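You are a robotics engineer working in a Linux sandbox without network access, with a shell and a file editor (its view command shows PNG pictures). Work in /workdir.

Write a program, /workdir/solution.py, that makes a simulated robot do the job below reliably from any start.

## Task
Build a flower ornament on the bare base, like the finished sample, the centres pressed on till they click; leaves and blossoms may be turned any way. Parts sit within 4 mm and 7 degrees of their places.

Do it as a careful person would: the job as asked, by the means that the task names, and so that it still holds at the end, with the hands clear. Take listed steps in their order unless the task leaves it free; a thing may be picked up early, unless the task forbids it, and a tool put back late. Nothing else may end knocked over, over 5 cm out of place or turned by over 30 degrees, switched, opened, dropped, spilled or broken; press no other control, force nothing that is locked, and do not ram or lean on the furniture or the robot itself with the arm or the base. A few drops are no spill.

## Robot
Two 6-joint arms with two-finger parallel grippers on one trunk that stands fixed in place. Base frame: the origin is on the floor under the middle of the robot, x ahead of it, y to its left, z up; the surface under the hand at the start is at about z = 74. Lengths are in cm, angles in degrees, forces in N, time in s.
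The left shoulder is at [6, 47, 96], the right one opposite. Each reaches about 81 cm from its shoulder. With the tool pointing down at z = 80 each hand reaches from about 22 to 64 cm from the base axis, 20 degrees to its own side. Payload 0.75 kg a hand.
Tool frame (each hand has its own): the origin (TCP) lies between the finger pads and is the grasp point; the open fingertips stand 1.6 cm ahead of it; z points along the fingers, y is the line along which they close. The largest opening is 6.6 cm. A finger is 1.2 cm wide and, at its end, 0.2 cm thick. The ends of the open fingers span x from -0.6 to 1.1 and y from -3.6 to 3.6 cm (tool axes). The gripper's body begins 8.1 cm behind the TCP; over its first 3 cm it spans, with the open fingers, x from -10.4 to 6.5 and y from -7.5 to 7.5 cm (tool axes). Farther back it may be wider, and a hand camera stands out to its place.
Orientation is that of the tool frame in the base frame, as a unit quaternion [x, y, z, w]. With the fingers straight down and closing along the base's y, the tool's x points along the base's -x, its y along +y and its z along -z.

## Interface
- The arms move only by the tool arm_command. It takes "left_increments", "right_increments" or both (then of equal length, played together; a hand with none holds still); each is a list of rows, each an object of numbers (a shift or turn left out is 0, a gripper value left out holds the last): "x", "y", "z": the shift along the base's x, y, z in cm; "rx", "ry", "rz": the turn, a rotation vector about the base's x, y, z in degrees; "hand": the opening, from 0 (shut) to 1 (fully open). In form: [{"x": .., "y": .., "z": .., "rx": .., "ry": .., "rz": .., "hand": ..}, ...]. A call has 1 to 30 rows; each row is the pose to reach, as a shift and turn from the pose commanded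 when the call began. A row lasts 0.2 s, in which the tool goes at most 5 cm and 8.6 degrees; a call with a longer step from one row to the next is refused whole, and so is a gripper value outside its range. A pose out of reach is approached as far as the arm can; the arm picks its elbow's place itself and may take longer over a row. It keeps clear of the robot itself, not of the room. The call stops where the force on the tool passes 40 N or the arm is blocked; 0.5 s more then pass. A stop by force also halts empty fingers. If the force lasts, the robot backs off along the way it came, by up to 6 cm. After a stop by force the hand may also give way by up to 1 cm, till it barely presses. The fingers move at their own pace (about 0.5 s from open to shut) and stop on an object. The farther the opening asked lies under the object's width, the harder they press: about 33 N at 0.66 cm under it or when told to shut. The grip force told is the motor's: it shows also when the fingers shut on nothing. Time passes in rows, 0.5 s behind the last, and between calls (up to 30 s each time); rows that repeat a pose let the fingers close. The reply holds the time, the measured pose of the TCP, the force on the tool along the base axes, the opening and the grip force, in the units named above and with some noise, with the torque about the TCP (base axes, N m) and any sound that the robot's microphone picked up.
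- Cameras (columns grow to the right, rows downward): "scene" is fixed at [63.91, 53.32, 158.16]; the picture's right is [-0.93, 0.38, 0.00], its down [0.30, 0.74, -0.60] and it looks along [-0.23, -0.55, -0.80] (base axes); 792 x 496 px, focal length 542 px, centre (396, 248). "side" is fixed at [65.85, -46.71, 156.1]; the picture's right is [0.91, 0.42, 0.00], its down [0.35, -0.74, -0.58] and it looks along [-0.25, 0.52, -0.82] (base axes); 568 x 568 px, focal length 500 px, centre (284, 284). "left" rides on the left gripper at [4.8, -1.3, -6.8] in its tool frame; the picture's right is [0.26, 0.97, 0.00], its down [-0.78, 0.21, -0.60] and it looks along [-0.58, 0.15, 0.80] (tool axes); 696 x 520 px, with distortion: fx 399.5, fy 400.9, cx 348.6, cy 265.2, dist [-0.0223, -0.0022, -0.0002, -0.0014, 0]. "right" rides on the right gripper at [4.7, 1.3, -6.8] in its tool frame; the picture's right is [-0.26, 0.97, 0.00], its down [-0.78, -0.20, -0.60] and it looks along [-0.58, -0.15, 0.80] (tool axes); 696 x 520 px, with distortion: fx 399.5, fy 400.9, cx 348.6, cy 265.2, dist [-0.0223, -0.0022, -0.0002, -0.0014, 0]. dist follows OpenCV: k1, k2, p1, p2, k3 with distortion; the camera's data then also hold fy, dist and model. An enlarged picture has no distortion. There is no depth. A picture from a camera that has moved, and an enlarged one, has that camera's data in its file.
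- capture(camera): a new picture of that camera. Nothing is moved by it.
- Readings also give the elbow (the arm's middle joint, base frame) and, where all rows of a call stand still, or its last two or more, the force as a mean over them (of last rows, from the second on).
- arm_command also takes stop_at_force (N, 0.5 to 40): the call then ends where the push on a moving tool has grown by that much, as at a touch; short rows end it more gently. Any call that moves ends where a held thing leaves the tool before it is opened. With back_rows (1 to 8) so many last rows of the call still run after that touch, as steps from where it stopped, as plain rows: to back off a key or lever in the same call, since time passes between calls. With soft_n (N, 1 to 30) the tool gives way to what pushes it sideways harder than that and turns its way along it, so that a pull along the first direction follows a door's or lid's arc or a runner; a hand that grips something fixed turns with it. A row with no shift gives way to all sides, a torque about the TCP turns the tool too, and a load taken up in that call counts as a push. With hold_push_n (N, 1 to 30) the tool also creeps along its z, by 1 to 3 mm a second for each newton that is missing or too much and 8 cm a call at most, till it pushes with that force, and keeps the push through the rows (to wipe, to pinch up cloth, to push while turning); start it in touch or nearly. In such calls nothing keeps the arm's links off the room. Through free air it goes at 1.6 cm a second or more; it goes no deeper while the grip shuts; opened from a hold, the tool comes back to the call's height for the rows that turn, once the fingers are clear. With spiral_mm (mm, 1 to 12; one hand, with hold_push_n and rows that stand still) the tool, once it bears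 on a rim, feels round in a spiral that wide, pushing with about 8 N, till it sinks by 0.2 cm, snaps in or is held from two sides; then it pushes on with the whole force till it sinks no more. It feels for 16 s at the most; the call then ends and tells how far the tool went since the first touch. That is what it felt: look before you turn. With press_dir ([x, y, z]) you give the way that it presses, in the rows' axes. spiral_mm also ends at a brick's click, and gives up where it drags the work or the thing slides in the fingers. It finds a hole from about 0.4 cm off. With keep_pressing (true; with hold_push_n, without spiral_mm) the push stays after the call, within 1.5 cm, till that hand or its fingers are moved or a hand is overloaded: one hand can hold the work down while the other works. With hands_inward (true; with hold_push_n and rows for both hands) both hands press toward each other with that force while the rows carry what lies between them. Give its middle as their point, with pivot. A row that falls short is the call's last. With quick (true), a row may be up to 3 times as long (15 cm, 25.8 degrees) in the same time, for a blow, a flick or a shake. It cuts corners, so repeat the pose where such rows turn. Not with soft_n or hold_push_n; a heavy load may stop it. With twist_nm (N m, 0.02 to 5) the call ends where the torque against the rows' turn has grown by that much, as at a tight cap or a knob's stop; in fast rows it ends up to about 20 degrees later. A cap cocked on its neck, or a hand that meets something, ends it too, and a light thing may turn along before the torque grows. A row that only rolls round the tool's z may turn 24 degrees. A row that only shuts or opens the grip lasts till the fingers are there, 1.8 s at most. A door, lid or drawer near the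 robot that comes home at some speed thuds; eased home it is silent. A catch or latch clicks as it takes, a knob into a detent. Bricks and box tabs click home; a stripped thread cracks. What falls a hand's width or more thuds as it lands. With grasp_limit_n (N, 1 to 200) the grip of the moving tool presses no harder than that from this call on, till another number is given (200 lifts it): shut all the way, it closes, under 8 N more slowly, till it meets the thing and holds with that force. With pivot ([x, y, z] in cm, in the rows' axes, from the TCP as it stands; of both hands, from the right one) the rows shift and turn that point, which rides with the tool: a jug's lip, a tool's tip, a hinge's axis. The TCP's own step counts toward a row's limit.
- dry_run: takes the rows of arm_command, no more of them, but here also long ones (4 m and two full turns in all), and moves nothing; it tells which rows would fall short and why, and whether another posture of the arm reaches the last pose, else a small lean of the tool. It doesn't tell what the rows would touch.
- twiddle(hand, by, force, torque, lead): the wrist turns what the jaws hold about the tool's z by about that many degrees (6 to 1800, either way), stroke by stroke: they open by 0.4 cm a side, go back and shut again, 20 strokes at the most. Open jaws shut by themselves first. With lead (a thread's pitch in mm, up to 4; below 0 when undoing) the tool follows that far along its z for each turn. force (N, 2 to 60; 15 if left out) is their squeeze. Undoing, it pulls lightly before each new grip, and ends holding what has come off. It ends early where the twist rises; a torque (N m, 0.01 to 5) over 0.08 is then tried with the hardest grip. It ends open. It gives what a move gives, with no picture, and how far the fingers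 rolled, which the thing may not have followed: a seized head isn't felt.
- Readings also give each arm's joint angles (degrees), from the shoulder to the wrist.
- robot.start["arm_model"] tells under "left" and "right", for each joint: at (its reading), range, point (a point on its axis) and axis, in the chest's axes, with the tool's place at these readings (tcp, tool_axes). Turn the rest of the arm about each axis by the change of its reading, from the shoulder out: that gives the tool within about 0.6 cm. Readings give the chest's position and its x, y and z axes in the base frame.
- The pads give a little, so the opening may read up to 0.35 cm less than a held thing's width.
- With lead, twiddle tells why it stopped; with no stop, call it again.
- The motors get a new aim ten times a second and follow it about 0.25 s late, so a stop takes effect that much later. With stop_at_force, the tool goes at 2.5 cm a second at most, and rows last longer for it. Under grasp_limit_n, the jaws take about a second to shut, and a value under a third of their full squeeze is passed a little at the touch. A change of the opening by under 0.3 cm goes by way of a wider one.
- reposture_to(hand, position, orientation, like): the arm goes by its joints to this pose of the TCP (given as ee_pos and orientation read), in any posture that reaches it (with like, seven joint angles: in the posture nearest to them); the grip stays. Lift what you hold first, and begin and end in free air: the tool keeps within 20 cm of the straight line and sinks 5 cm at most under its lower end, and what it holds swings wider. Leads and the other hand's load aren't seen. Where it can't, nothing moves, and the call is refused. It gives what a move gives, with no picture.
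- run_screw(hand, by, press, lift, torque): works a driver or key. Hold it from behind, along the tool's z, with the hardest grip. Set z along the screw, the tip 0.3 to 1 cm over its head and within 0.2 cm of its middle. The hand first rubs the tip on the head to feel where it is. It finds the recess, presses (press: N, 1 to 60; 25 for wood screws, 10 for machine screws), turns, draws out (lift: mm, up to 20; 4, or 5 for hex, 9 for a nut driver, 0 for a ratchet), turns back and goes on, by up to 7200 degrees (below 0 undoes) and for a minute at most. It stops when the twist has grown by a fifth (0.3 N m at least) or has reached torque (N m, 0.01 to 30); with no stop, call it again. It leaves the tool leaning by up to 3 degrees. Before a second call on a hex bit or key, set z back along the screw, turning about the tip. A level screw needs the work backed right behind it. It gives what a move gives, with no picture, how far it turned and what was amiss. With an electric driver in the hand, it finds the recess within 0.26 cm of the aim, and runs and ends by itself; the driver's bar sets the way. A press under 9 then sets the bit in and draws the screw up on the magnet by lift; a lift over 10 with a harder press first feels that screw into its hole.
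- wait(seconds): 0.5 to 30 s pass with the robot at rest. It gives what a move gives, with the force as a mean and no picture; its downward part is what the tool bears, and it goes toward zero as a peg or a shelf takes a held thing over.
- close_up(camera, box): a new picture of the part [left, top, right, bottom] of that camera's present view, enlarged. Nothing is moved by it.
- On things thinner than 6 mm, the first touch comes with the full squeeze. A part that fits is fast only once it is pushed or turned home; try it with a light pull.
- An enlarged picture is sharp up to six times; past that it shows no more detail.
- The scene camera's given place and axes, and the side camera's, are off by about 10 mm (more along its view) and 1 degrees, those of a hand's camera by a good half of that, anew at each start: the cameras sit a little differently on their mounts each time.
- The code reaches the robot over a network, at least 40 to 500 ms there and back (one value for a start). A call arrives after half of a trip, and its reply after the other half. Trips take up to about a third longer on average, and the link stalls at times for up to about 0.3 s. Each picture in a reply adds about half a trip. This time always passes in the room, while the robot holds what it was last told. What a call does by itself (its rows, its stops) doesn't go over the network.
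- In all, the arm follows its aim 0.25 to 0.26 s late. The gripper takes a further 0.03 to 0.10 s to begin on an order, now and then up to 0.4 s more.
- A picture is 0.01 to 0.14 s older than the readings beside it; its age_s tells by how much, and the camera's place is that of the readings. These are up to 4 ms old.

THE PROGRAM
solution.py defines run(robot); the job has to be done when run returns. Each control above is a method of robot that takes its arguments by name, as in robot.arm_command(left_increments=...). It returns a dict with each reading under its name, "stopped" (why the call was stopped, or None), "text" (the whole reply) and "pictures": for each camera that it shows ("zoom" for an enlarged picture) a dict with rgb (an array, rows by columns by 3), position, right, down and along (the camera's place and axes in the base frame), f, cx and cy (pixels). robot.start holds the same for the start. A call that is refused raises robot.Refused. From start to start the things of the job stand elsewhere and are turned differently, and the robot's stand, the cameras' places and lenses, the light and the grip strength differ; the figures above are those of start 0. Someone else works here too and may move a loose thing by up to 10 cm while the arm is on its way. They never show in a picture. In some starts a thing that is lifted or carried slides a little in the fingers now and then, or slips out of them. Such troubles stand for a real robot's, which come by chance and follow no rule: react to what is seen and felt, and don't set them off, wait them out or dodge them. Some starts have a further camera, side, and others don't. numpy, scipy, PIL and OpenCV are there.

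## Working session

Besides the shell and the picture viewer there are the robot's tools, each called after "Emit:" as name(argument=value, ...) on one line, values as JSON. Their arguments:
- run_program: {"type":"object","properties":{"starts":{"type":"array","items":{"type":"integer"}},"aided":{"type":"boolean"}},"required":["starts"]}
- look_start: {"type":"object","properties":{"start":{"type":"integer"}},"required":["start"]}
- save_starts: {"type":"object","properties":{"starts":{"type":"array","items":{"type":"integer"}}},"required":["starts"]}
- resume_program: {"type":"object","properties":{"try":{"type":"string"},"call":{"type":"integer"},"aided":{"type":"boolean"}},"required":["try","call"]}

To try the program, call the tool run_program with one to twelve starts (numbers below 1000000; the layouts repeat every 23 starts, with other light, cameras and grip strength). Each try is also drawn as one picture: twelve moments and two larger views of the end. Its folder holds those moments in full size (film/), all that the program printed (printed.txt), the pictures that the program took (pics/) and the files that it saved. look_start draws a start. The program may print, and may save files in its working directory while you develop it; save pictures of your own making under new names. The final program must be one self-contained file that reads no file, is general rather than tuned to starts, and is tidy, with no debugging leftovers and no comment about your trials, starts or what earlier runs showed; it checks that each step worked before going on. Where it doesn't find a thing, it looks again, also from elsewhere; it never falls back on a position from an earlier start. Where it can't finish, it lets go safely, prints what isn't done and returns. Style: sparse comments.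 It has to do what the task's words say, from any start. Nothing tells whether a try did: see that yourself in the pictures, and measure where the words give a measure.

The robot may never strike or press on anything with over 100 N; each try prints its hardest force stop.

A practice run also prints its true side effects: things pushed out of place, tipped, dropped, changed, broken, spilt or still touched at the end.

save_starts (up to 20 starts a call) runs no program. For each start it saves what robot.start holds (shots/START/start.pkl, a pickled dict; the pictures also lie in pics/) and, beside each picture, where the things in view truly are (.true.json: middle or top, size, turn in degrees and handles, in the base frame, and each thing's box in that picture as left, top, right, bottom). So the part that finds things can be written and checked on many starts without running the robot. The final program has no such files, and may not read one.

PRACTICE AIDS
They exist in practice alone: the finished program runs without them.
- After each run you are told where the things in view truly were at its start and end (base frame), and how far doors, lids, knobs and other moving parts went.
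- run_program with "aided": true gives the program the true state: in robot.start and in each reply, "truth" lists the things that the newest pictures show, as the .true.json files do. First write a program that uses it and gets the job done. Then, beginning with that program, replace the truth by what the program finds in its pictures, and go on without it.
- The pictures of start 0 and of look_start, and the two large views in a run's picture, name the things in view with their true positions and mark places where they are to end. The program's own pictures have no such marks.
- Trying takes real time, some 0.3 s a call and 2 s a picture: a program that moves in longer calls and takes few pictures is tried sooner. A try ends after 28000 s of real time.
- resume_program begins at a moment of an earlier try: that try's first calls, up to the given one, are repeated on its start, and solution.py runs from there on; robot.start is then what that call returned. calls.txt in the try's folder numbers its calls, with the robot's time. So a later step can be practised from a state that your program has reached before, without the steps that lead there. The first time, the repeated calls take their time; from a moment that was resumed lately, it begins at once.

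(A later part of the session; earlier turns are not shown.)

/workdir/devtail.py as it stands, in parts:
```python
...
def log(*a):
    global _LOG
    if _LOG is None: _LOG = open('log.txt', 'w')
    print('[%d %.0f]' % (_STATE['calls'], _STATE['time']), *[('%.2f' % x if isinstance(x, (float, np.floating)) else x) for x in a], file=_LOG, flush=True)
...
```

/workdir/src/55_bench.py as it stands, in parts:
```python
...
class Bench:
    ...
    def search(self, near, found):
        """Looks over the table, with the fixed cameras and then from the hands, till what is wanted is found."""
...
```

Emit:
run_program(starts=[11,14,16,21,23,27,32,34], aided=true)

```text
start 11: the program ran to its end; ended at 577 s after 374 calls; force stops 0; side effects: none; picture: runs/027_start11/film.png
truly, at the start (base frame, cm): bare clay base middle [56.7, -6.4, 76.2], turned -87.0 degrees; short stem middle [37.1, 16.5, 80.7], turned -96.0 degrees; clay leaf pair middle [68.7, 12.5, 74.5], turned -104.0 degrees; pink clay blossom middle [36.7, 3.4, 74.5], turned -85.0 degrees; tallest stem middle [47.9, 15.5, 82.7], turned -96.0 degrees; clay leaf pair middle [45.8, 0.7, 74.5], turned 8.0 degrees; blue clay blossom middle [33.5, -5.1, 74.5], turned -57.0 degrees; shortest stem middle [42.5, 16.0, 79.7], turned -96.0 degrees; clay leaf pair middle [42.4, -4.9, 74.5], turned -2.0 degrees; white clay blossom middle [44.8, -11.7, 74.5], turned 137.0 degrees; tall stem middle [53.3, 14.9, 81.7], turned -96.0 degrees; clay leaf pair middle [35.1, -23.8, 74.5], turned 105.0 degrees; purple clay blossom middle [73.1, -26.6, 74.5], turned 12.0 degrees; red heart bead middle [56.0, -30.1, 74.6], turned 89.0 degrees; orange heart bead middle [45.9, -21.2, 74.6], turned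 91.0 degrees; flower centre middle [44.7, 23.7, 74.7], turned 87.0 degrees
truly, at the end (base frame, cm): bare clay base middle [56.6, -6.4, 76.2], turned -87.0 degrees; short stem middle [37.0, 16.3, 80.7], turned -96.0 degrees; clay leaf pair middle [68.7, 12.5, 74.5], turned -104.0 degrees; pink clay blossom middle [36.7, 3.4, 74.5], turned -85.0 degrees; tallest stem middle [47.7, 15.3, 82.7], turned -95.0 degrees; clay leaf pair middle [45.8, 0.7, 74.5], turned 8.0 degrees; blue clay blossom middle [33.5, -5.1, 74.5], turned -57.0 degrees; shortest stem middle [59.1, -9.8, 79.8], turned -165.0 degrees; clay leaf pair middle [42.4, -4.9, 74.5], turned -2.0 degrees; white clay blossom middle [44.8, -11.7, 74.5], turned 137.0 degrees; tall stem middle [59.8, -16.7, 81.8], turned -95.0 degrees; clay leaf pair middle [35.1, -23.8, 74.5], turned 105.0 degrees; purple clay blossom middle [73.1, -26.6, 74.5], turned 12.0 degrees; red heart bead middle [56.0, -30.1, 74.6], turned 89.0 degrees; orange heart bead middle [45.9, -21.2, 74.6], turned 91.0 degrees; flower centre middle [44.7, 23.7, 74.7], turned 87.0 degrees

start 14: the program ran to its end; ended at 714 s after 367 calls; force stops 0; side effects: none; picture: runs/027_start14/film.png
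truly, at the start (base frame, cm): bare clay base middle [44.1, 5.2, 76.2], turned -90.0 degrees; short stem middle [28.8, 24.7, 80.7], turned -88.0 degrees; clay leaf pair middle [28.1, 18.6, 74.5], turned 178.0 degrees; pink clay blossom middle [47.4, 34.9, 74.5], turned 109.0 degrees; tallest stem middle [39.6, 25.1, 82.7], turned -88.0 degrees; clay leaf pair middle [31.7, 8.6, 74.5], turned -90.0 degrees; blue clay blossom middle [24.9, 7.0, 74.5], turned -79.0 degrees; shortest stem middle [34.2, 24.9, 79.7], turned -88.0 degrees; clay leaf pair middle [58.4, 26.9, 74.5], turned -84.0 degrees; white clay blossom middle [29.2, -15.8, 74.5], turned 78.0 degrees; tall stem middle [45.0, 25.3, 81.7], turned -88.0 degrees; clay leaf pair middle [26.2, -6.5, 74.5], turned -67.0 degrees; purple clay blossom middle [58.1, -14.8, 74.5], turned 116.0 degrees; red heart bead middle [57.0, -1.4, 74.6], turned -1.0 degrees; orange heart bead middle [33.2, -1.8, 74.6], turned -7.0 degrees; flower centre middle [28.9, 33.6, 74.7], turned 1.0 degrees
truly, at the end (base frame, cm): bare clay base middle [44.1, 5.2, 76.2], turned -90.0 degrees; short stem middle [46.3, 15.7, 80.8], turned 114.0 degrees; clay leaf pair middle [28.1, 18.6, 74.5], turned 178.0 degrees; pink clay blossom middle [47.4, 34.9, 74.5], turned 109.0 degrees; tallest stem middle [39.6, 25.0, 82.7], turned -88.0 degrees; clay leaf pair middle [31.7, 8.6, 74.5], turned -90.0 degrees; blue clay blossom middle [24.9, 7.0, 74.5], turned -79.0 degrees; shortest stem middle [46.4, 1.7, 79.8], turned 117.0 degrees; clay leaf pair middle [58.4, 26.9, 74.5], turned -84.0 degrees; white clay blossom middle [29.2, -15.8, 74.5], turned 78.0 degrees; tall stem middle [45.0, 25.2, 81.7], turned -87.0 degrees; clay leaf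 pair middle [26.2, -6.5, 74.5], turned -67.0 degrees; purple clay blossom middle [58.1, -14.8, 74.5], turned 116.0 degrees; red heart bead middle [57.0, -1.4, 74.6], turned -1.0 degrees; orange heart bead middle [33.2, -1.8, 74.6], turned -7.0 degrees; flower centre middle [28.9, 33.6, 74.7], turned 1.0 degrees

start 16: the program ran to its end; ended at 568 s after 308 calls; force stops 0; side effects: fl stem3 is still touched; picture: runs/027_start16/film.png
truly, at the start (base frame, cm): bare clay base middle [51.3, -0.5, 76.2], turned -90.0 degrees; short stem middle [31.3, 22.0, 80.7], turned -96.0 degrees; clay leaf pair middle [62.3, 7.3, 74.5], turned -42.0 degrees; pink clay blossom middle [31.4, 10.2, 74.5], turned -91.0 degrees; tallest stem middle [42.1, 20.8, 82.7], turned -96.0 degrees; clay leaf pair middle [55.9, 21.4, 74.5], turned -54.0 degrees; blue clay blossom middle [29.7, 2.0, 74.5], turned -72.0 degrees; shortest stem middle [36.7, 21.4, 79.7], turned -96.0 degrees; clay leaf pair middle [58.5, -19.8, 74.5], turned -54.0 degrees; white clay blossom middle [35.6, -19.2, 74.5], turned -175.0 degrees; tall stem middle [47.4, 20.2, 81.7], turned -96.0 degrees; clay leaf pair middle [39.0, -6.9, 74.5], turned 140.0 degrees; purple clay blossom middle [68.0, -16.6, 74.5], turned -66.0 degrees; red heart bead middle [61.5, -7.5, 74.6], turned -60.0 degrees; orange heart bead middle [28.9, -6.7, 74.6], turned -132.0 degrees; flower centre middle [62.2, 18.8, 74.7], turned 61.0 degrees
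truly, at the end (base frame, cm): bare clay base middle [51.3, -0.5, 76.2], turned -90.0 degrees; short stem middle [31.3, 22.0, 80.7], turned -96.0 degrees; clay leaf pair middle [62.3, 7.3, 74.5], turned -42.0 degrees; pink clay blossom middle [31.4, 10.2, 74.5], turned -91.0 degrees; tallest stem middle [54.0, 3.0, 82.8], turned 123.0 degrees; clay leaf pair middle [55.9, 21.4, 74.5], turned -54.0 degrees; blue clay blossom middle [29.7, 2.0, 74.5], turned -72.0 degrees; shortest stem middle [36.7, 21.4, 79.7], turned -96.0 degrees; clay leaf pair middle [58.5, -19.8, 74.5], turned -54.0 degrees; white clay blossom middle [35.6, -19.2, 74.5], turned -175.0 degrees; tall stem middle [54.0, -11.1, 84.8], turned -101.0 degrees; clay leaf pair middle [39.0, -6.9, 74.5], turned 140.0 degrees; purple clay blossom middle [68.0, -16.6, 74.5], turned -66.0 degrees; red heart bead middle [61.5, -7.5, 74.6], turned -60.0 degrees; orange heart bead middle [28.9, -6.7, 74.6], turned -132.0 degrees; flower centre middle [62.2, 18.8, 74.7], turned 61.0 degrees
13.6 cm stem down

During handling of the above exception, another exception occurred:

Traceback (most recent call last):
  File "solution.py", line 2631, in run
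    try: _run(Recorder(robot))
         ~~~~^^^^^^^^^^^^^^^^^
  File "solution.py", line 2590, in run
    log("FAILED", e); job.recover()
                      ~~~~~~~~~~~^^
  File "solution.py", line 2501, in recover
    put_down(bench, arm)
    ~~~~~~~~^^^^^^^^^^^^
  File "solution.py", line 2429, in put_down
    raise Failed(f"there is no place to put {part} down")
<run_path>.Failed: there is no place to put the 13.6 cm stem down

start 21: the program ran to its end; ended at 399 s after 223 calls; force stops 0; side effects: none; picture: runs/027_start21/film.png
truly, at the start (base frame, cm): bare clay base middle [51.3, -0.5, 76.2], turned -90.0 degrees; short stem middle [38.1, 18.6, 80.7], turned -89.0 degrees; clay leaf pair middle [63.4, 7.9, 74.5], turned 126.0 degrees; pink clay blossom middle [31.7, 5.4, 74.5], turned 148.0 degrees; tallest stem middle [48.9, 18.7, 82.7], turned -89.0 degrees; clay leaf pair middle [37.8, -19.6, 74.5], turned -1.0 degrees; blue clay blossom middle [36.0, 26.1, 74.5], turned -18.0 degrees; shortest stem middle [43.5, 18.6, 79.7], turned -89.0 degrees; clay leaf pair middle [27.5, -6.4, 74.5], turned 158.0 degrees; white clay blossom middle [57.7, -20.6, 74.5], turned 34.0 degrees; tall stem middle [54.3, 18.8, 81.7], turned -89.0 degrees; clay leaf pair middle [65.0, -11.2, 74.5], turned -72.0 degrees; purple clay blossom middle [45.1, -26.9, 74.5], turned -157.0 degrees; red heart bead middle [63.1, -2.3, 74.6], turned 104.0 degrees; orange heart bead middle [36.8, -4.6, 74.6], turned 51.0 degrees; flower centre middle [23.3, 19.4, 74.7], turned -111.0 degrees
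truly, at the end (base frame, cm): bare clay base middle [51.0, -0.4, 76.2], turned -89.0 degrees; short stem middle [53.1, 10.1, 80.8], turned 134.0 degrees; clay leaf pair middle [63.4, 7.9, 74.5], turned 126.0 degrees; pink clay blossom middle [31.7, 5.4, 74.5], turned 148.0 degrees; tallest stem middle [53.7, 3.1, 82.8], turned 153.0 degrees; clay leaf pair middle [37.8, -19.6, 74.5], turned -1.0 degrees; blue clay blossom middle [36.0, 26.1, 74.5], turned -18.0 degrees; shortest stem middle [43.4, 18.7, 79.7], turned -89.0 degrees; clay leaf pair middle [27.5, -6.4, 74.5], turned 158.0 degrees; white clay blossom middle [57.7, -20.6, 74.5], turned 34.0 degrees; tall stem middle [54.2, 18.9, 81.7], turned -89.0 degrees; clay leaf pair middle [65.0, -11.2, 74.5], turned -72.0 degrees; purple clay blossom middle [45.1, -26.9, 74.5], turned -157.0 degrees; red heart bead middle [63.1, -2.3, 74.6], turned 104.0 degrees; orange heart bead middle [36.8, -4.6, 74.6], turned 51.0 degrees; flower centre middle [23.3, 19.4, 74.7], turned -111.0 degrees

start 23: the program ran to its end; ended at 594 s after 307 calls; force stops 0; side effects: none; picture: runs/027_start23/film.png
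truly, at the start (base frame, cm): bare clay base middle [51.3, -0.5, 76.2], turned -90.0 degrees; short stem middle [35.4, 20.7, 80.7], turned -100.0 degrees; clay leaf pair middle [64.7, 17.5, 74.5], turned 99.0 degrees; pink clay blossom middle [46.0, 29.6, 74.5], turned 67.0 degrees; tallest stem middle [46.0, 18.9, 82.7], turned -100.0 degrees; clay leaf pair middle [39.9, 6.6, 74.5], turned 2.0 degrees; blue clay blossom middle [38.6, -0.5, 74.5], turned -58.0 degrees; shortest stem middle [40.7, 19.8, 79.7], turned -100.0 degrees; clay leaf pair middle [54.1, -22.3, 74.5], turned 11.0 degrees; white clay blossom middle [39.4, -16.5, 74.5], turned 169.0 degrees; tall stem middle [51.3, 17.9, 81.7], turned -100.0 degrees; clay leaf pair middle [62.6, 10.1, 74.5], turned 6.0 degrees; purple clay blossom middle [28.2, -21.2, 74.5], turned -94.0 degrees; red heart bead middle [64.3, -22.2, 74.6], turned -102.0 degrees; orange heart bead middle [29.3, 4.9, 74.6], turned -147.0 degrees; flower centre middle [27.9, 15.7, 74.7], turned 5.0 degrees
truly, at the end (base frame, cm): bare clay base middle [51.1, -0.4, 76.2], turned -89.0 degrees; short stem middle [53.3, 10.1, 80.8], turned 17.0 degrees; clay leaf pair middle [64.7, 17.5, 74.5], turned 99.0 degrees; pink clay blossom middle [46.0, 29.6, 74.5], turned 67.0 degrees; tallest stem middle [46.1, 18.9, 82.7], turned -100.0 degrees; clay leaf pair middle [39.9, 6.6, 74.5], turned 2.0 degrees; blue clay blossom middle [38.6, -0.5, 74.5], turned -58.0 degrees; shortest stem middle [53.5, -3.9, 79.8], turned 141.0 degrees; clay leaf pair middle [54.1, -22.3, 74.5], turned 11.0 degrees; white clay blossom middle [39.4, -16.5, 74.5], turned 169.0 degrees; tall stem middle [51.4, 18.0, 81.7], turned -100.0 degrees; clay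 leaf pair middle [62.6, 10.1, 74.5], turned 6.0 degrees; purple clay blossom middle [28.2, -21.2, 74.5], turned -94.0 degrees; red heart bead middle [64.3, -22.2, 74.6], turned -102.0 degrees; orange heart bead middle [29.3, 4.9, 74.6], turned -147.0 degrees; flower centre middle [27.9, 15.7, 74.7], turned 5.0 degrees

start 27: the program ran to its end; ended at 470 s after 266 calls; force stops 0; side effects: none; picture: runs/027_start27/film.png
truly, at the start (base frame, cm): bare clay base middle [50.5, -0.2, 76.2], turned -89.0 degrees; short stem middle [35.4, 18.8, 80.7], turned -93.0 degrees; clay leaf pair middle [35.6, 12.2, 74.5], turned 4.0 degrees; pink clay blossom middle [47.6, 25.7, 74.5], turned 89.0 degrees; tallest stem middle [46.2, 18.2, 82.7], turned -93.0 degrees; clay leaf pair middle [54.1, -24.8, 74.5], turned -124.0 degrees; blue clay blossom middle [36.4, -14.3, 74.5], turned -171.0 degrees; shortest stem middle [40.8, 18.5, 79.7], turned -93.0 degrees; clay leaf pair middle [37.9, -2.5, 74.5], turned 158.0 degrees; white clay blossom middle [65.8, -7.2, 74.5], turned 8.0 degrees; tall stem middle [51.6, 17.9, 81.7], turned -93.0 degrees; clay leaf pair middle [68.7, -22.8, 74.5], turned -3.0 degrees; purple clay blossom middle [46.4, -25.4, 74.5], turned -2.0 degrees; red heart bead middle [27.7, -13.2, 74.6], turned -127.0 degrees; orange heart bead middle [27.6, -3.2, 74.6], turned -172.0 degrees; flower centre middle [57.8, 22.3, 74.7], turned -102.0 degrees
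truly, at the end (base frame, cm): bare clay base middle [50.2, -0.1, 76.2], turned -87.0 degrees; short stem middle [25.6, 4.9, 74.9], turned 80.0 degrees; clay leaf pair middle [35.6, 12.2, 74.5], turned 4.0 degrees; pink clay blossom middle [47.6, 25.7, 74.5], turned 89.0 degrees; tallest stem middle [46.2, 18.3, 82.7], turned -93.0 degrees; clay leaf pair middle [54.1, -24.8, 74.5], turned -124.0 degrees; blue clay blossom middle [36.4, -14.3, 74.5], turned -171.0 degrees; shortest stem middle [40.8, 18.6, 79.7], turned -93.0 degrees; clay leaf pair middle [37.9, -2.5, 74.5], turned 158.0 degrees; white clay blossom middle [65.8, -7.2, 74.5], turned 8.0 degrees; tall stem middle [21.3, -21.2, 74.8], turned -153.0 degrees; clay leaf pair middle [68.7, -22.8, 74.5], turned -3.0 degrees; purple clay blossom middle [46.4, -25.4, 74.5], turned -2.0 degrees; red heart bead middle [27.7, -13.2, 74.6], turned -127.0 degrees; orange heart bead middle [27.6, -3.2, 74.6], turned -172.0 degrees; flower centre middle [57.8, 22.3, 74.7], turned -102.0 degrees

start 32: the program ran to its end; ended at 855 s after 567 calls; force stops 0; side effects: none; picture: runs/027_start32/film.png
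truly, at the start (base frame, cm): bare clay base middle [48.5, -5.2, 76.2], turned -91.0 degrees; short stem middle [29.7, 14.2, 80.7], turned -90.0 degrees; clay leaf pair middle [36.6, -0.6, 74.5], turned 179.0 degrees; pink clay blossom middle [20.3, 6.8, 74.5], turned -103.0 degrees; tallest stem middle [40.5, 14.2, 82.7], turned -90.0 degrees; clay leaf pair middle [45.3, -27.5, 74.5], turned 63.0 degrees; blue clay blossom middle [26.7, -15.8, 74.5], turned -97.0 degrees; shortest stem middle [35.1, 14.2, 79.7], turned -90.0 degrees; clay leaf pair middle [27.5, -5.0, 74.5], turned -3.0 degrees; white clay blossom middle [35.5, -30.5, 74.5], turned -85.0 degrees; tall stem middle [45.9, 14.2, 81.7], turned -90.0 degrees; clay leaf pair middle [34.6, 25.6, 74.5], turned 129.0 degrees; purple clay blossom middle [59.8, -20.2, 74.5], turned 58.0 degrees; red heart bead middle [37.7, -7.6, 74.6], turned -5.0 degrees; orange heart bead middle [28.9, 2.8, 74.6], turned 102.0 degrees; flower centre middle [54.7, 20.5, 74.7], turned 100.0 degrees
truly, at the end (base frame, cm): bare clay base middle [48.3, -5.1, 76.2], turned -90.0 degrees; short stem middle [50.7, 5.3, 80.8], turned 140.0 degrees; clay leaf pair middle [36.6, -0.6, 74.5], turned 179.0 degrees; pink clay blossom middle [20.3, 6.8, 74.5], turned -103.0 degrees; tallest stem middle [40.3, 14.1, 82.7], turned -90.0 degrees; clay leaf pair middle [45.3, -27.5, 74.5], turned 63.0 degrees; blue clay blossom middle [26.7, -15.8, 74.5], turned -97.0 degrees; shortest stem middle [50.6, -8.6, 79.8], turned 161.0 degrees; clay leaf pair middle [27.5, -5.0, 74.5], turned -3.0 degrees; white clay blossom middle [35.5, -30.5, 74.5], turned -85.0 degrees; tall stem middle [45.6, 14.2, 81.7], turned -89.0 degrees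; clay leaf pair middle [34.6, 25.6, 74.5], turned 129.0 degrees; purple clay blossom middle [59.8, -20.2, 74.5], turned 58.0 degrees; red heart bead middle [37.7, -7.6, 74.6], turned -5.0 degrees; orange heart bead middle [28.9, 2.8, 74.6], turned 102.0 degrees; flower centre middle [54.7, 20.5, 74.7], turned 100.0 degrees

start 34: the program ran to its end; ended at 923 s after 458 calls; force stops 0; side effects: none; picture: runs/027_start34/film.png
truly, at the start (base frame, cm): bare clay base middle [56.7, -6.4, 76.2], turned -87.0 degrees; short stem middle [37.1, 16.5, 80.7], turned -96.0 degrees; clay leaf pair middle [68.7, 12.5, 74.5], turned -104.0 degrees; pink clay blossom middle [36.7, 3.4, 74.5], turned -85.0 degrees; tallest stem middle [47.9, 15.5, 82.7], turned -96.0 degrees; clay leaf pair middle [45.8, 0.7, 74.5], turned 8.0 degrees; blue clay blossom middle [33.5, -5.1, 74.5], turned -57.0 degrees; shortest stem middle [42.5, 16.0, 79.7], turned -96.0 degrees; clay leaf pair middle [42.4, -4.9, 74.5], turned -2.0 degrees; white clay blossom middle [44.8, -11.7, 74.5], turned 137.0 degrees; tall stem middle [53.3, 14.9, 81.7], turned -96.0 degrees; clay leaf pair middle [35.1, -23.8, 74.5], turned 105.0 degrees; purple clay blossom middle [73.1, -26.6, 74.5], turned 12.0 degrees; red heart bead middle [56.0, -30.1, 74.6], turned 89.0 degrees; orange heart bead middle [45.9, -21.2, 74.6], turned 91.0 degrees; flower centre middle [44.7, 23.7, 74.7], turned 87.0 degrees
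truly, at the end (base frame, cm): bare clay base middle [56.7, -6.4, 76.2], turned -87.0 degrees; short stem middle [36.8, 16.4, 80.7], turned -96.0 degrees; clay leaf pair middle [68.7, 12.5, 74.5], turned -104.0 degrees; pink clay blossom middle [36.7, 3.4, 74.5], turned -85.0 degrees; tallest stem middle [47.5, 15.3, 82.7], turned -96.0 degrees; clay leaf pair middle [45.8, 0.7, 74.5], turned 8.0 degrees; blue clay blossom middle [33.5, -5.1, 74.5], turned -57.0 degrees; shortest stem middle [59.2, -9.7, 79.8], turned -115.0 degrees; clay leaf pair middle [42.4, -4.9, 74.5], turned -2.0 degrees; white clay blossom middle [44.8, -11.7, 74.5], turned 137.0 degrees; tall stem middle [59.9, -16.7, 81.8], turned -101.0 degrees; clay leaf pair middle [35.1, -23.8, 74.5], turned 105.0 degrees; purple clay blossom middle [73.1, -26.6, 74.5], turned 12.0 degrees; red heart bead middle [56.0, -30.1, 74.6], turned 89.0 degrees; orange heart bead middle [45.9, -21.2, 74.6], turned 91.0 degrees; flower centre middle [44.7, 23.7, 74.7], turned 87.0 degrees
```

```bash
cd /workdir; cat > t36.py <<'EOF'
import re,glob,sys,numpy as np
np.set_printoptions(precision=2,suppress=True,linewidth=200)
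def vec(s): return np.array(s.split(),float)
T=[]
for d in sorted(glob.glob(sys.argv[1])):
    last=None;cur=[]
    for l in open(d+'/log.txt'):
        if 'STEM' in l or 'FAILED' in l:
            if cur: print('     n',len(cur),'ok1 %.2f'%np.mean([t['h1'][2]<-0.3 for t in cur]),'hover mean',np.mean([t['h0'] for t in cur],0),'sd',np.std([t['h0'] for t in cur],0),'in-hole',np.mean([t['h1'] for t in cur if t['h1'][2]<-0.3] or [0],0)); cur=[]
            print(d[5:],l.strip()[:150]); last=None
        m=re.search(r'TRY (\S+) (\w+) (\S+) (\S+) (\d) \[(.*?)\] \[(.*?)\] (\S+) \[(.*?)\] (\S+)',l)
        if m:
            last=dict(n=float(m[1]),hand=m[2],tilt=float(m[3]),r=float(m[4]),v=int(m[5]),h0=vec(m[6]),h1=vec(m[7]),f1=float(m[8]),h2=vec(m[9]),f2=float(m[10]),turn=np.nan,d=d); T.append(last); cur.append(last)
        m=re.search(r'TURN \[(.*?)\]',l)
        if m and last: last['turn']=np.linalg.norm(vec(m[1])[3:5])
    if cur: print('     n',len(cur),'ok1 %.2f'%np.mean([t['h1'][2]<-0.3 for t in cur]),'hover mean',np.mean([t['h0'] for t in cur],0),'sd',np.std([t['h0'] for t in cur],0),'in-hole',np.mean([t['h1'] for t in cur if t['h1'][2]<-0.3] or [0],0))
for r in sorted({t['r'] for t in T}):
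    S=[t for t in T if t['r']==r]; print('aim',r,len(S),'ok1 %.2f'%np.mean([t['h1'][2]<-0.3 for t in S]),'ok2 %.2f'%np.mean([t['h2'][2]<-0.3 for t in S]),'turn %.2f'%np.nanmean([t['turn'] for t in S]),'fail off',np.mean([t['h1'] for t in S if t['h1'][2]>-0.3],0),np.std([t['h1'] for t in S if t['h1'][2]>-0.3],0))
for v in sorted({t['v'] for t in T}):
    S=[t for t in T if t['v']==v and t['h1'][2]>-0.33]; print('variant',v,len(S),'ok %.2f'%np.mean([t['h2'][2]<-0.33 for t in S]),'turn ok %.2f fail %.2f'%tuple(np.nanmean([t['turn'] for t in S if (t['h2'][2]<-0.33)==k]) for k in (1,0)),[ (r,'%.2f'%np.mean([t['h2'][2]<-0.33 for t in S if t['r']==r])) for r in sorted({t['r'] for t in T})])
print('turn after direct success %.2f'%np.nanmean([t['turn'] for t in T if t['h1'][2]<-0.33]))
for lo,hi in ((-1,-.4),(-.4,-.3),(-.3,-.22),(-.22,-.15),(-.15,-.08),(-.08,0),(0,.3)):
    S=[t for t in T if lo<=t['h1'][2]<hi]
    if S: print(lo,hi,len(S),'force',np.percentile([t['f1'] for t in S],[10,50,90]),'then in %.2f'%np.mean([t['h2'][2]<-0.33 for t in S]))
EOF
python3 t36.py 'runs/027_*' 2>&1 | grep -v Warn
```

```text
027_start11 [61 109] STEM the 9.6 cm stem right 47 [ 47.8  51.2  61.8 -56.5  47.5  83.7]
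     n 6 ok1 0.17 hover mean [-0.   -0.06  0.58] sd [0.07 0.2  0.14] in-hole [-0.06  0.   -0.39]
027_start11 [159 255] STEM the 13.6 cm stem right 82 [ 37.8  40.  104.2  21.6 -50.6 -14.4]
     n 26 ok1 0.42 hover mean [-0.02 -0.03  0.51] sd [0.06 0.15 0.07] in-hole [-0.06 -0.01 -0.4 ]
027_start14 [59 128] STEM the 11.6 cm stem left 27 [ 34.8  22.1 101.5  15.4  29.2 -27.7]
     n 12 ok1 0.33 hover mean [-0.02  0.03  0.48] sd [0.06 0.13 0.11] in-hole [-0.03 -0.   -0.48]
027_start14 [162 335] STEM the 9.6 cm stem left 27 [ 42.8  43.5  67.4  23.   48.5 -52.5]
     n 26 ok1 0.23 hover mean [0.01 0.02 0.49] sd [0.16 0.13 0.18] in-hole [-0.05 -0.03 -0.43]
027_start16 [65 122] STEM the 15.6 cm stem left 38 [ 39.   41.1  64.2  17.8  41.  -32.2]
     n 12 ok1 0.33 hover mean [0.02 0.04 0.51] sd [0.1  0.08 0.13] in-hole [-0.01  0.03 -0.42]
027_start16 [166 313] STEM the 13.6 cm stem left 82 [ 52.4  58.8  61.8  14.3 -23.2 -14.7]
     n 15 ok1 0.00 hover mean [ 0.02 -0.02  0.66] sd [0.12 0.11 0.22] in-hole 0.0
027_start16 [307 567] FAILED there is no place to put the 13.6 cm stem down
027_start16 log("FAILED", e); job.recover()
027_start21 [60 116] STEM the 11.6 cm stem left 27 [ 34.6  37.   75.2  11.9  40.1 -10.3]
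     n 13 ok1 0.31 hover mean [-0.08 -0.01  0.45] sd [0.14 0.12 0.17] in-hole [-0.14 -0.01 -0.39]
027_start21 [196 342] STEM the 15.6 cm stem left 38 [ 36.8  39.3  66.3  24.5  39.8 -29.9]
     n 3 ok1 0.33 hover mean [0.03 0.   0.61] sd [0.05 0.13 0.1 ] in-hole [-0.11  0.07 -0.46]
027_start23 [70 146] STEM the 9.6 cm stem left 47 [ 50.8  52.   59.7 -34.   28.3  48.2]
     n 7 ok1 0.14 hover mean [ 0.   -0.01  0.54] sd [0.08 0.16 0.07] in-hole [-0.08  0.   -0.43]
027_start23 [150 303] STEM the 11.6 cm stem left 27 [ 34.2  37.8  73.7  14.4  42.3 -24.8]
     n 16 ok1 0.31 hover mean [0.01 0.02 0.54] sd [0.07 0.08 0.05] in-hole [-0.09  0.02 -0.41]
027_start27 [62 117] STEM the 11.6 cm stem left 27 [39.5 36.8 75.8 -4.3 40.5  3.2]
     n 11 ok1 0.18 hover mean [0.01 0.01 0.55] sd [0.1  0.17 0.09] in-hole [-0.16 -0.07 -0.42]
027_start27 [215 378] STEM the 13.6 cm stem left 55 [ 53.8  58.1  44.8 -26.4  25.1  28.6]
     n 6 ok1 0.17 hover mean [ 0.03 -0.07  0.6 ] sd [0.14 0.26 0.2 ] in-hole [-0.1   0.02 -0.37]
027_start27 [256 450] FAILED out of reach
027_start32 [113 185] STEM the 9.6 cm stem right 38 [ 54.3  47.9  63.3 -43.6  63.2  90.5]
     n 26 ok1 0.27 hover mean [ 0.01 -0.01  0.51] sd [0.08 0.13 0.1 ] in-hole [-0.    0.03 -0.46]
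027_start32 [353 546] STEM the 11.6 cm stem left 27 [ 42.2  41.5  67.2   3.2  46.2 -10.8]
     n 25 ok1 0.68 hover mean [0.01 0.01 0.52] sd [0.09 0.09 0.11] in-hole [-0.05 -0.01 -0.42]
027_start34 [62 129] STEM the 13.6 cm stem right 82 [ 35.1  39.3 104.7  11.  -47.8  -9.2]
     n 26 ok1 0.54 hover mean [-0.02 -0.    0.53] sd [0.05 0.18 0.08] in-hole [-0.04 -0.   -0.44]
027_start34 [255 504] STEM the 9.6 cm stem right 72 [ 44.1  45.6  91.3  36.1 -35.9 -27.4]
     n 26 ok1 0.12 hover mean [0.   0.04 0.51] sd [0.08 0.17 0.14] in-hole [-0.02 -0.01 -0.4 ]
aim -0.25 61 ok1 0.21 ok2 0.57 turn 1.57 fail off [-0.09 -0.01 -0.06] [0.07 0.11 0.07]
aim -0.15 72 ok1 0.51 ok2 0.86 turn 0.90 fail off [ 0.01 -0.03 -0.1 ] [0.08 0.12 0.09]
aim -0.05 46 ok1 0.48 ok2 0.76 turn 0.77 fail off [ 0.11 -0.01 -0.11] [0.08 0.11 0.07]
aim 0.05 77 ok1 0.12 ok2 0.64 turn 1.27 fail off [ 0.24 -0.02 -0.06] [0.1  0.1  0.05]
variant 0 45 ok 0.31 turn ok 0.77 fail 1.41 [(-0.25, '0.50'), (-0.15, '0.42'), (-0.05, '0.14'), (0.05, '0.14')]
variant 1 46 ok 0.54 turn ok 1.99 fail 1.05 [(-0.25, '0.28'), (-0.15, '0.75'), (-0.05, '0.75'), (0.05, '0.69')]
variant 2 48 ok 0.73 turn ok 1.55 fail 1.52 [(-0.25, '0.64'), (-0.15, '0.88'), (-0.05, '0.62'), (0.05, '0.76')]
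variant 3 39 ok 0.72 turn ok 1.91 fail 1.07 [(-0.25, '0.70'), (-0.15, '0.86'), (-0.05, '0.80'), (0.05, '0.65')]
turn after direct success 0.36
-1 -0.4 46 force [-0.55  0.15  1.1 ] then in 1.00
-0.4 -0.3 35 force [-0.76  0.3   1.4 ] then in 0.94
-0.3 -0.22 5 force [0.06 0.8  1.12] then in 1.00
-0.22 -0.15 21 force [0.2 2.6 4.4] then in 0.81
-0.15 -0.08 53 force [0.94 2.7  4.78] then in 0.75
-0.08 0 66 force [1.3  3.15 5.4 ] then in 0.44
0 0.3 30 force [1.67 2.85 4.53] then in 0.27
```

```bash
cd /workdir && awk '/STEM the 13.6/{f=1} f' runs/027_start16/log.txt | grep -E "TRY|TURN|sight" | head -40 | sed -e 's/  */ /g' | cut -c1-200; python3 - <<'EOF'
import re,glob,numpy as np
np.set_printoptions(precision=2,suppress=True,linewidth=200)
for kind in ('heart','leaf','blossom','centre'):
  for hand in ('left','right'):
    C=[]
    for d in sorted(glob.glob('runs/02[2-5]_*')):
        on=False
        for l in open(d+'/log.txt'):
            if ' MOVE ' in l: on=re.search(kind+r' \[.*\] \S+ '+hand,l) is not None
            m=re.search(r'dip -0.50 \[(.*?)\]',l)
            if on and m: C.append(np.array(m[1].split(),float))
    C=np.array(C); F=C[C[:,2]>-0.28]; S=C[C[:,2]<=-0.28]
    print(kind,hand,len(S),S.mean(0),S.std(0),'fail',len(F),F.mean(0),F.std(0))
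EOF
```

```text
[167 313] sight side [ 0.99 17.29] 5.52 [1.] [39.77] True off [-0.13 0.54 3.22] hand [-0.03 -0.04 0.04 -0.1 0.18 -2.78] lean [0. 0.]
[168 313] sight right [ 0.97 20.17] 6.12 [0.9] [23.8] True off [-0.18 0.5 3.11] hand [-0.03 -0.04 0.02 -0.14 0.16 0.84] lean [0. 0.]
[168 313] TURN [-0.03 -0.04 0.02 -0.14 0.16 0.84]
[171 320] TRY 13.60 left 82 -0.15 0 [-0.14 0.09 0.32] [-0.06 -0.06 -0.06] 1.40 [-0.07 -0.07 -0.58] -0.60
[174 325] sight side [ 0.99 17.4 ] 5.69 [0.99] [38.73] True off [0.43 0.1 3.14] hand [ 0.06 -0.26 0.04 -1.3 -0.39 -2.66] lean [0. 0.]
[175 325] sight right [ 1. 19.82] 6.00 [0.94] [20.58] True off [0.36 0.04 3. ] hand [ 0.08 -0.26 0.01 -1.46 -0.4 3.69] lean [0. 0.]
[175 325] TURN [ 0.08 -0.26 0.01 -1.46 -0.4 3.69]
[178 334] TRY 13.60 left 82 -0.15 3 [ 0.12 -0.01 1. ] [ 0.02 -0.03 -0.13] 0.90 [-0.31 -0.16 -0.81] -0.10
[181 339] sight side [ 0.99 18.11] 5.70 [0.99] [38.53] True off [0.45 0.25 2.97] hand [ 0.19 -0.27 0.04 -1.4 -1.03 2.88] lean [0. 0.]
[182 339] sight right [ 1. 20.06] 5.96 [0.89] [22.79] True off [0.4 0.19 2.83] hand [ 0.19 -0.27 0.01 -1.53 -1.04 6.1 ] lean [0. 0.]
[182 339] TURN [ 0.19 -0.27 0.01 -1.53 -1.04 6.1 ]
[185 347] TRY 13.60 left 82 -0.25 1 [ 0.04 -0.02 0.63] [-0.14 -0.22 -0.01] 1.30 [-0.02 -0.14 -0.03] 2.10
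[187 350] sight side [ 0.99 17.11] 5.51 [0.99] [39.54] True off [ 0.04 -0.25 2.8 ] hand [-0.12 0.08 0.03 0.58 0.73 -2.19] lean [0. 0.]
[188 350] sight right [ 0.99 20.77] 6.10 [0.88] [24.24] True off [-0.01 -0.3 2.67] hand [-0.13 0.08 0.01 0.56 0.7 3.47] lean [0. 0.]
[188 350] TURN [-0.13 0.08 0.01 0.56 0.7 3.47]
[191 357] TRY 13.60 left 82 -0.15 0 [ 0.02 -0. 0.4 ] [-0.06 -0.17 -0.01] 1.10 [ 0.21 -0.23 -0.04] 3.80
[193 360] sight side [ 0.99 17.51] 5.36 [0.99] [39.78] True off [0.05 0.09 3. ] hand [ 0.03 0.07 0.04 0.57 -0.14 -3.42] lean [0. 0.]
[194 360] sight right [ 0.99 21.05] 6.00 [0.86] [26.] True off [-0.02 0.02 2.84] hand [ 0.03 0.07 0.01 0.48 -0.21 -0.02] lean [0. 0.]
[194 360] TURN [ 0.03 0.07 0.01 0.48 -0.21 -0.02]
[197 369] TRY 13.60 left 82 -0.25 3 [ 0.08 -0.11 0.75] [-0.14 -0.12 0.02] 1.40 [-0.24 -0.03 -0.5 ] 0.30
[200 373] sight side [ 0.99 17.48] 5.70 [1.] [39.18] True off [0.26 0.26 2.91] hand [ 0.07 -0.24 0.04 -1.2 -0.46 -4.19] lean [0. 0.]
[201 373] sight right [ 0.99 21.16] 6.10 [0.88] [26.19] True off [0.19 0.19 2.72] hand [ 0.06 -0.23 0.01 -1.27 -0.51 -4.55] lean [0. 0.]
[201 373] TURN [ 0.06 -0.23 0.01 -1.27 -0.51 -4.55]
[204 381] TRY 13.60 left 82 -0.15 0 [0.16 0.21 0.73] [-0.03 0.04 -0.12] 1.10 [-0.06 -0.01 -0.65] -0.10
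[207 385] sight side [ 0.99 17.34] 5.55 [0.99] [39.78] True off [ 0.11 -0.2 2.85] hand [-0.07 0.05 0.03 0.36 0.45 -2.04] lean [0. 0.]
[208 385] sight right [ 0.99 20.97] 6.09 [0.9] [23.99] True off [ 0.06 -0.25 2.73] hand [-0.07 0.04 0.01 0.34 0.42 3.04] lean [0. 0.]
[208 385] TURN [-0.07 0.04 0.01 0.34 0.42 3.04]
[211 393] TRY 13.60 left 82 -0.15 0 [ 0.06 -0.1 0.91] [-0.09 -0.02 0.01] 2.10 [-0.05 -0.03 -0.59] -1.50
[214 398] sight side [ 0.99 17.94] 5.60 [0.99] [40.61] True off [0.14 0.23 3.25] hand [ 0.05 -0.05 0.05 -0.11 -0.28 -2.7 ] lean [0. 0.]
[215 398] sight right [ 0.99 21.31] 6.05 [0.9] [26.67] True off [0.05 0.15 3.07] hand [ 0.06 -0.04 0.01 -0.17 -0.32 6.19] lean [0. 0.]
[215 398] TURN [ 0.06 -0.04 0.01 -0.17 -0.32 6.19]
[218 406] TRY 13.60 left 82 0.05 1 [-0.16 -0.07 0.51] [ 0.13 -0.19 0.02] 1.70 [-0.08 -0.02 -0.63] -0.60
[221 411] sight side [ 1. 17.84] 5.47 [0.99] [39.99] True off [-0.03 -0.04 2.75] hand [ 0.01 -0.03 0.04 0. -0. 2.98] lean [0. 0.]
[222 411] sight right [ 1. 21.29] 6.02 [0.92] [26.57] True off [-0.11 -0.12 2.6 ] hand [-0. -0.01 0.01 -0.03 -0.03 -5.1 ] lean [0. 0.]
[222 411] TURN [-0. -0.01 0.01 -0.03 -0.03 -5.1 ]
[225 420] TRY 13.60 left 82 0.05 1 [-0.09 -0.09 0.46] [ 0.14 -0.12 -0.05] 1.00 [ 0.03 0.03 -0.54] -1.10
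[228 424] sight side [ 0.98 17.51] 5.39 [0.99] [39.42] True off [0.05 0.04 2.82] hand [-0.01 -0.03 0.04 -0.01 0.06 -3.31] lean [0. 0.]
[229 424] sight right [ 1. 21.27] 6.05 [0.88] [26.02] True off [-0.04 -0.05 2.63] hand [-0.01 -0.01 0.01 -0.06 0.02 -4.79] lean [0. 0.]
[229 424] TURN [-0.01 -0.01 0.01 -0.06 0.02 -4.79]
[232 434] TRY 13.60 left 82 -0.05 2 [ 0.29 -0.19 1.13] [ 0.02 0.02 -0.14] 1.10 [-0.52 -0.03 -1.56] -1.80
heart left 6 [ 0.01 -0.02 -0.48] [0.03 0.03 0.04] fail 3 [ 0.08  0.14 -0.09] [0.03 0.02 0.02]
heart right 44 [-0.01 -0.03 -0.48] [0.06 0.07 0.1 ] fail 59 [-0.06  0.05 -0.1 ] [0.1  0.11 0.07]
leaf left 36 [ 0.02 -0.01 -0.5 ] [0.07 0.07 0.1 ] fail 8 [ 0.04  0.11 -0.06] [0.11 0.11 0.15]
leaf right 62 [-0.01  0.   -0.51] [0.08 0.08 0.1 ] fail 8 [0.18 0.06 0.  ] [0.17 0.14 0.05]
blossom left 34 [ 0.01 -0.01 -0.47] [0.08 0.06 0.09] fail 5 [-0.16 -0.01 -0.13] [0.15 0.13 0.11]
blossom right 62 [ 0.01  0.01 -0.49] [0.09 0.09 0.08] fail 20 [-0.07 -0.01 -0.06] [0.17 0.16 0.13]
centre left 53 [-0.02  0.01 -0.47] [0.08 0.07 0.09] fail 9 [ 0.07  0.07 -0.2 ] [0.15 0.11 0.09]
centre right 40 [-0.02  0.   -0.46] [0.07 0.1  0.1 ] fail 5 [ 0.09  0.13 -0.16] [0.13 0.04 0.06]
```

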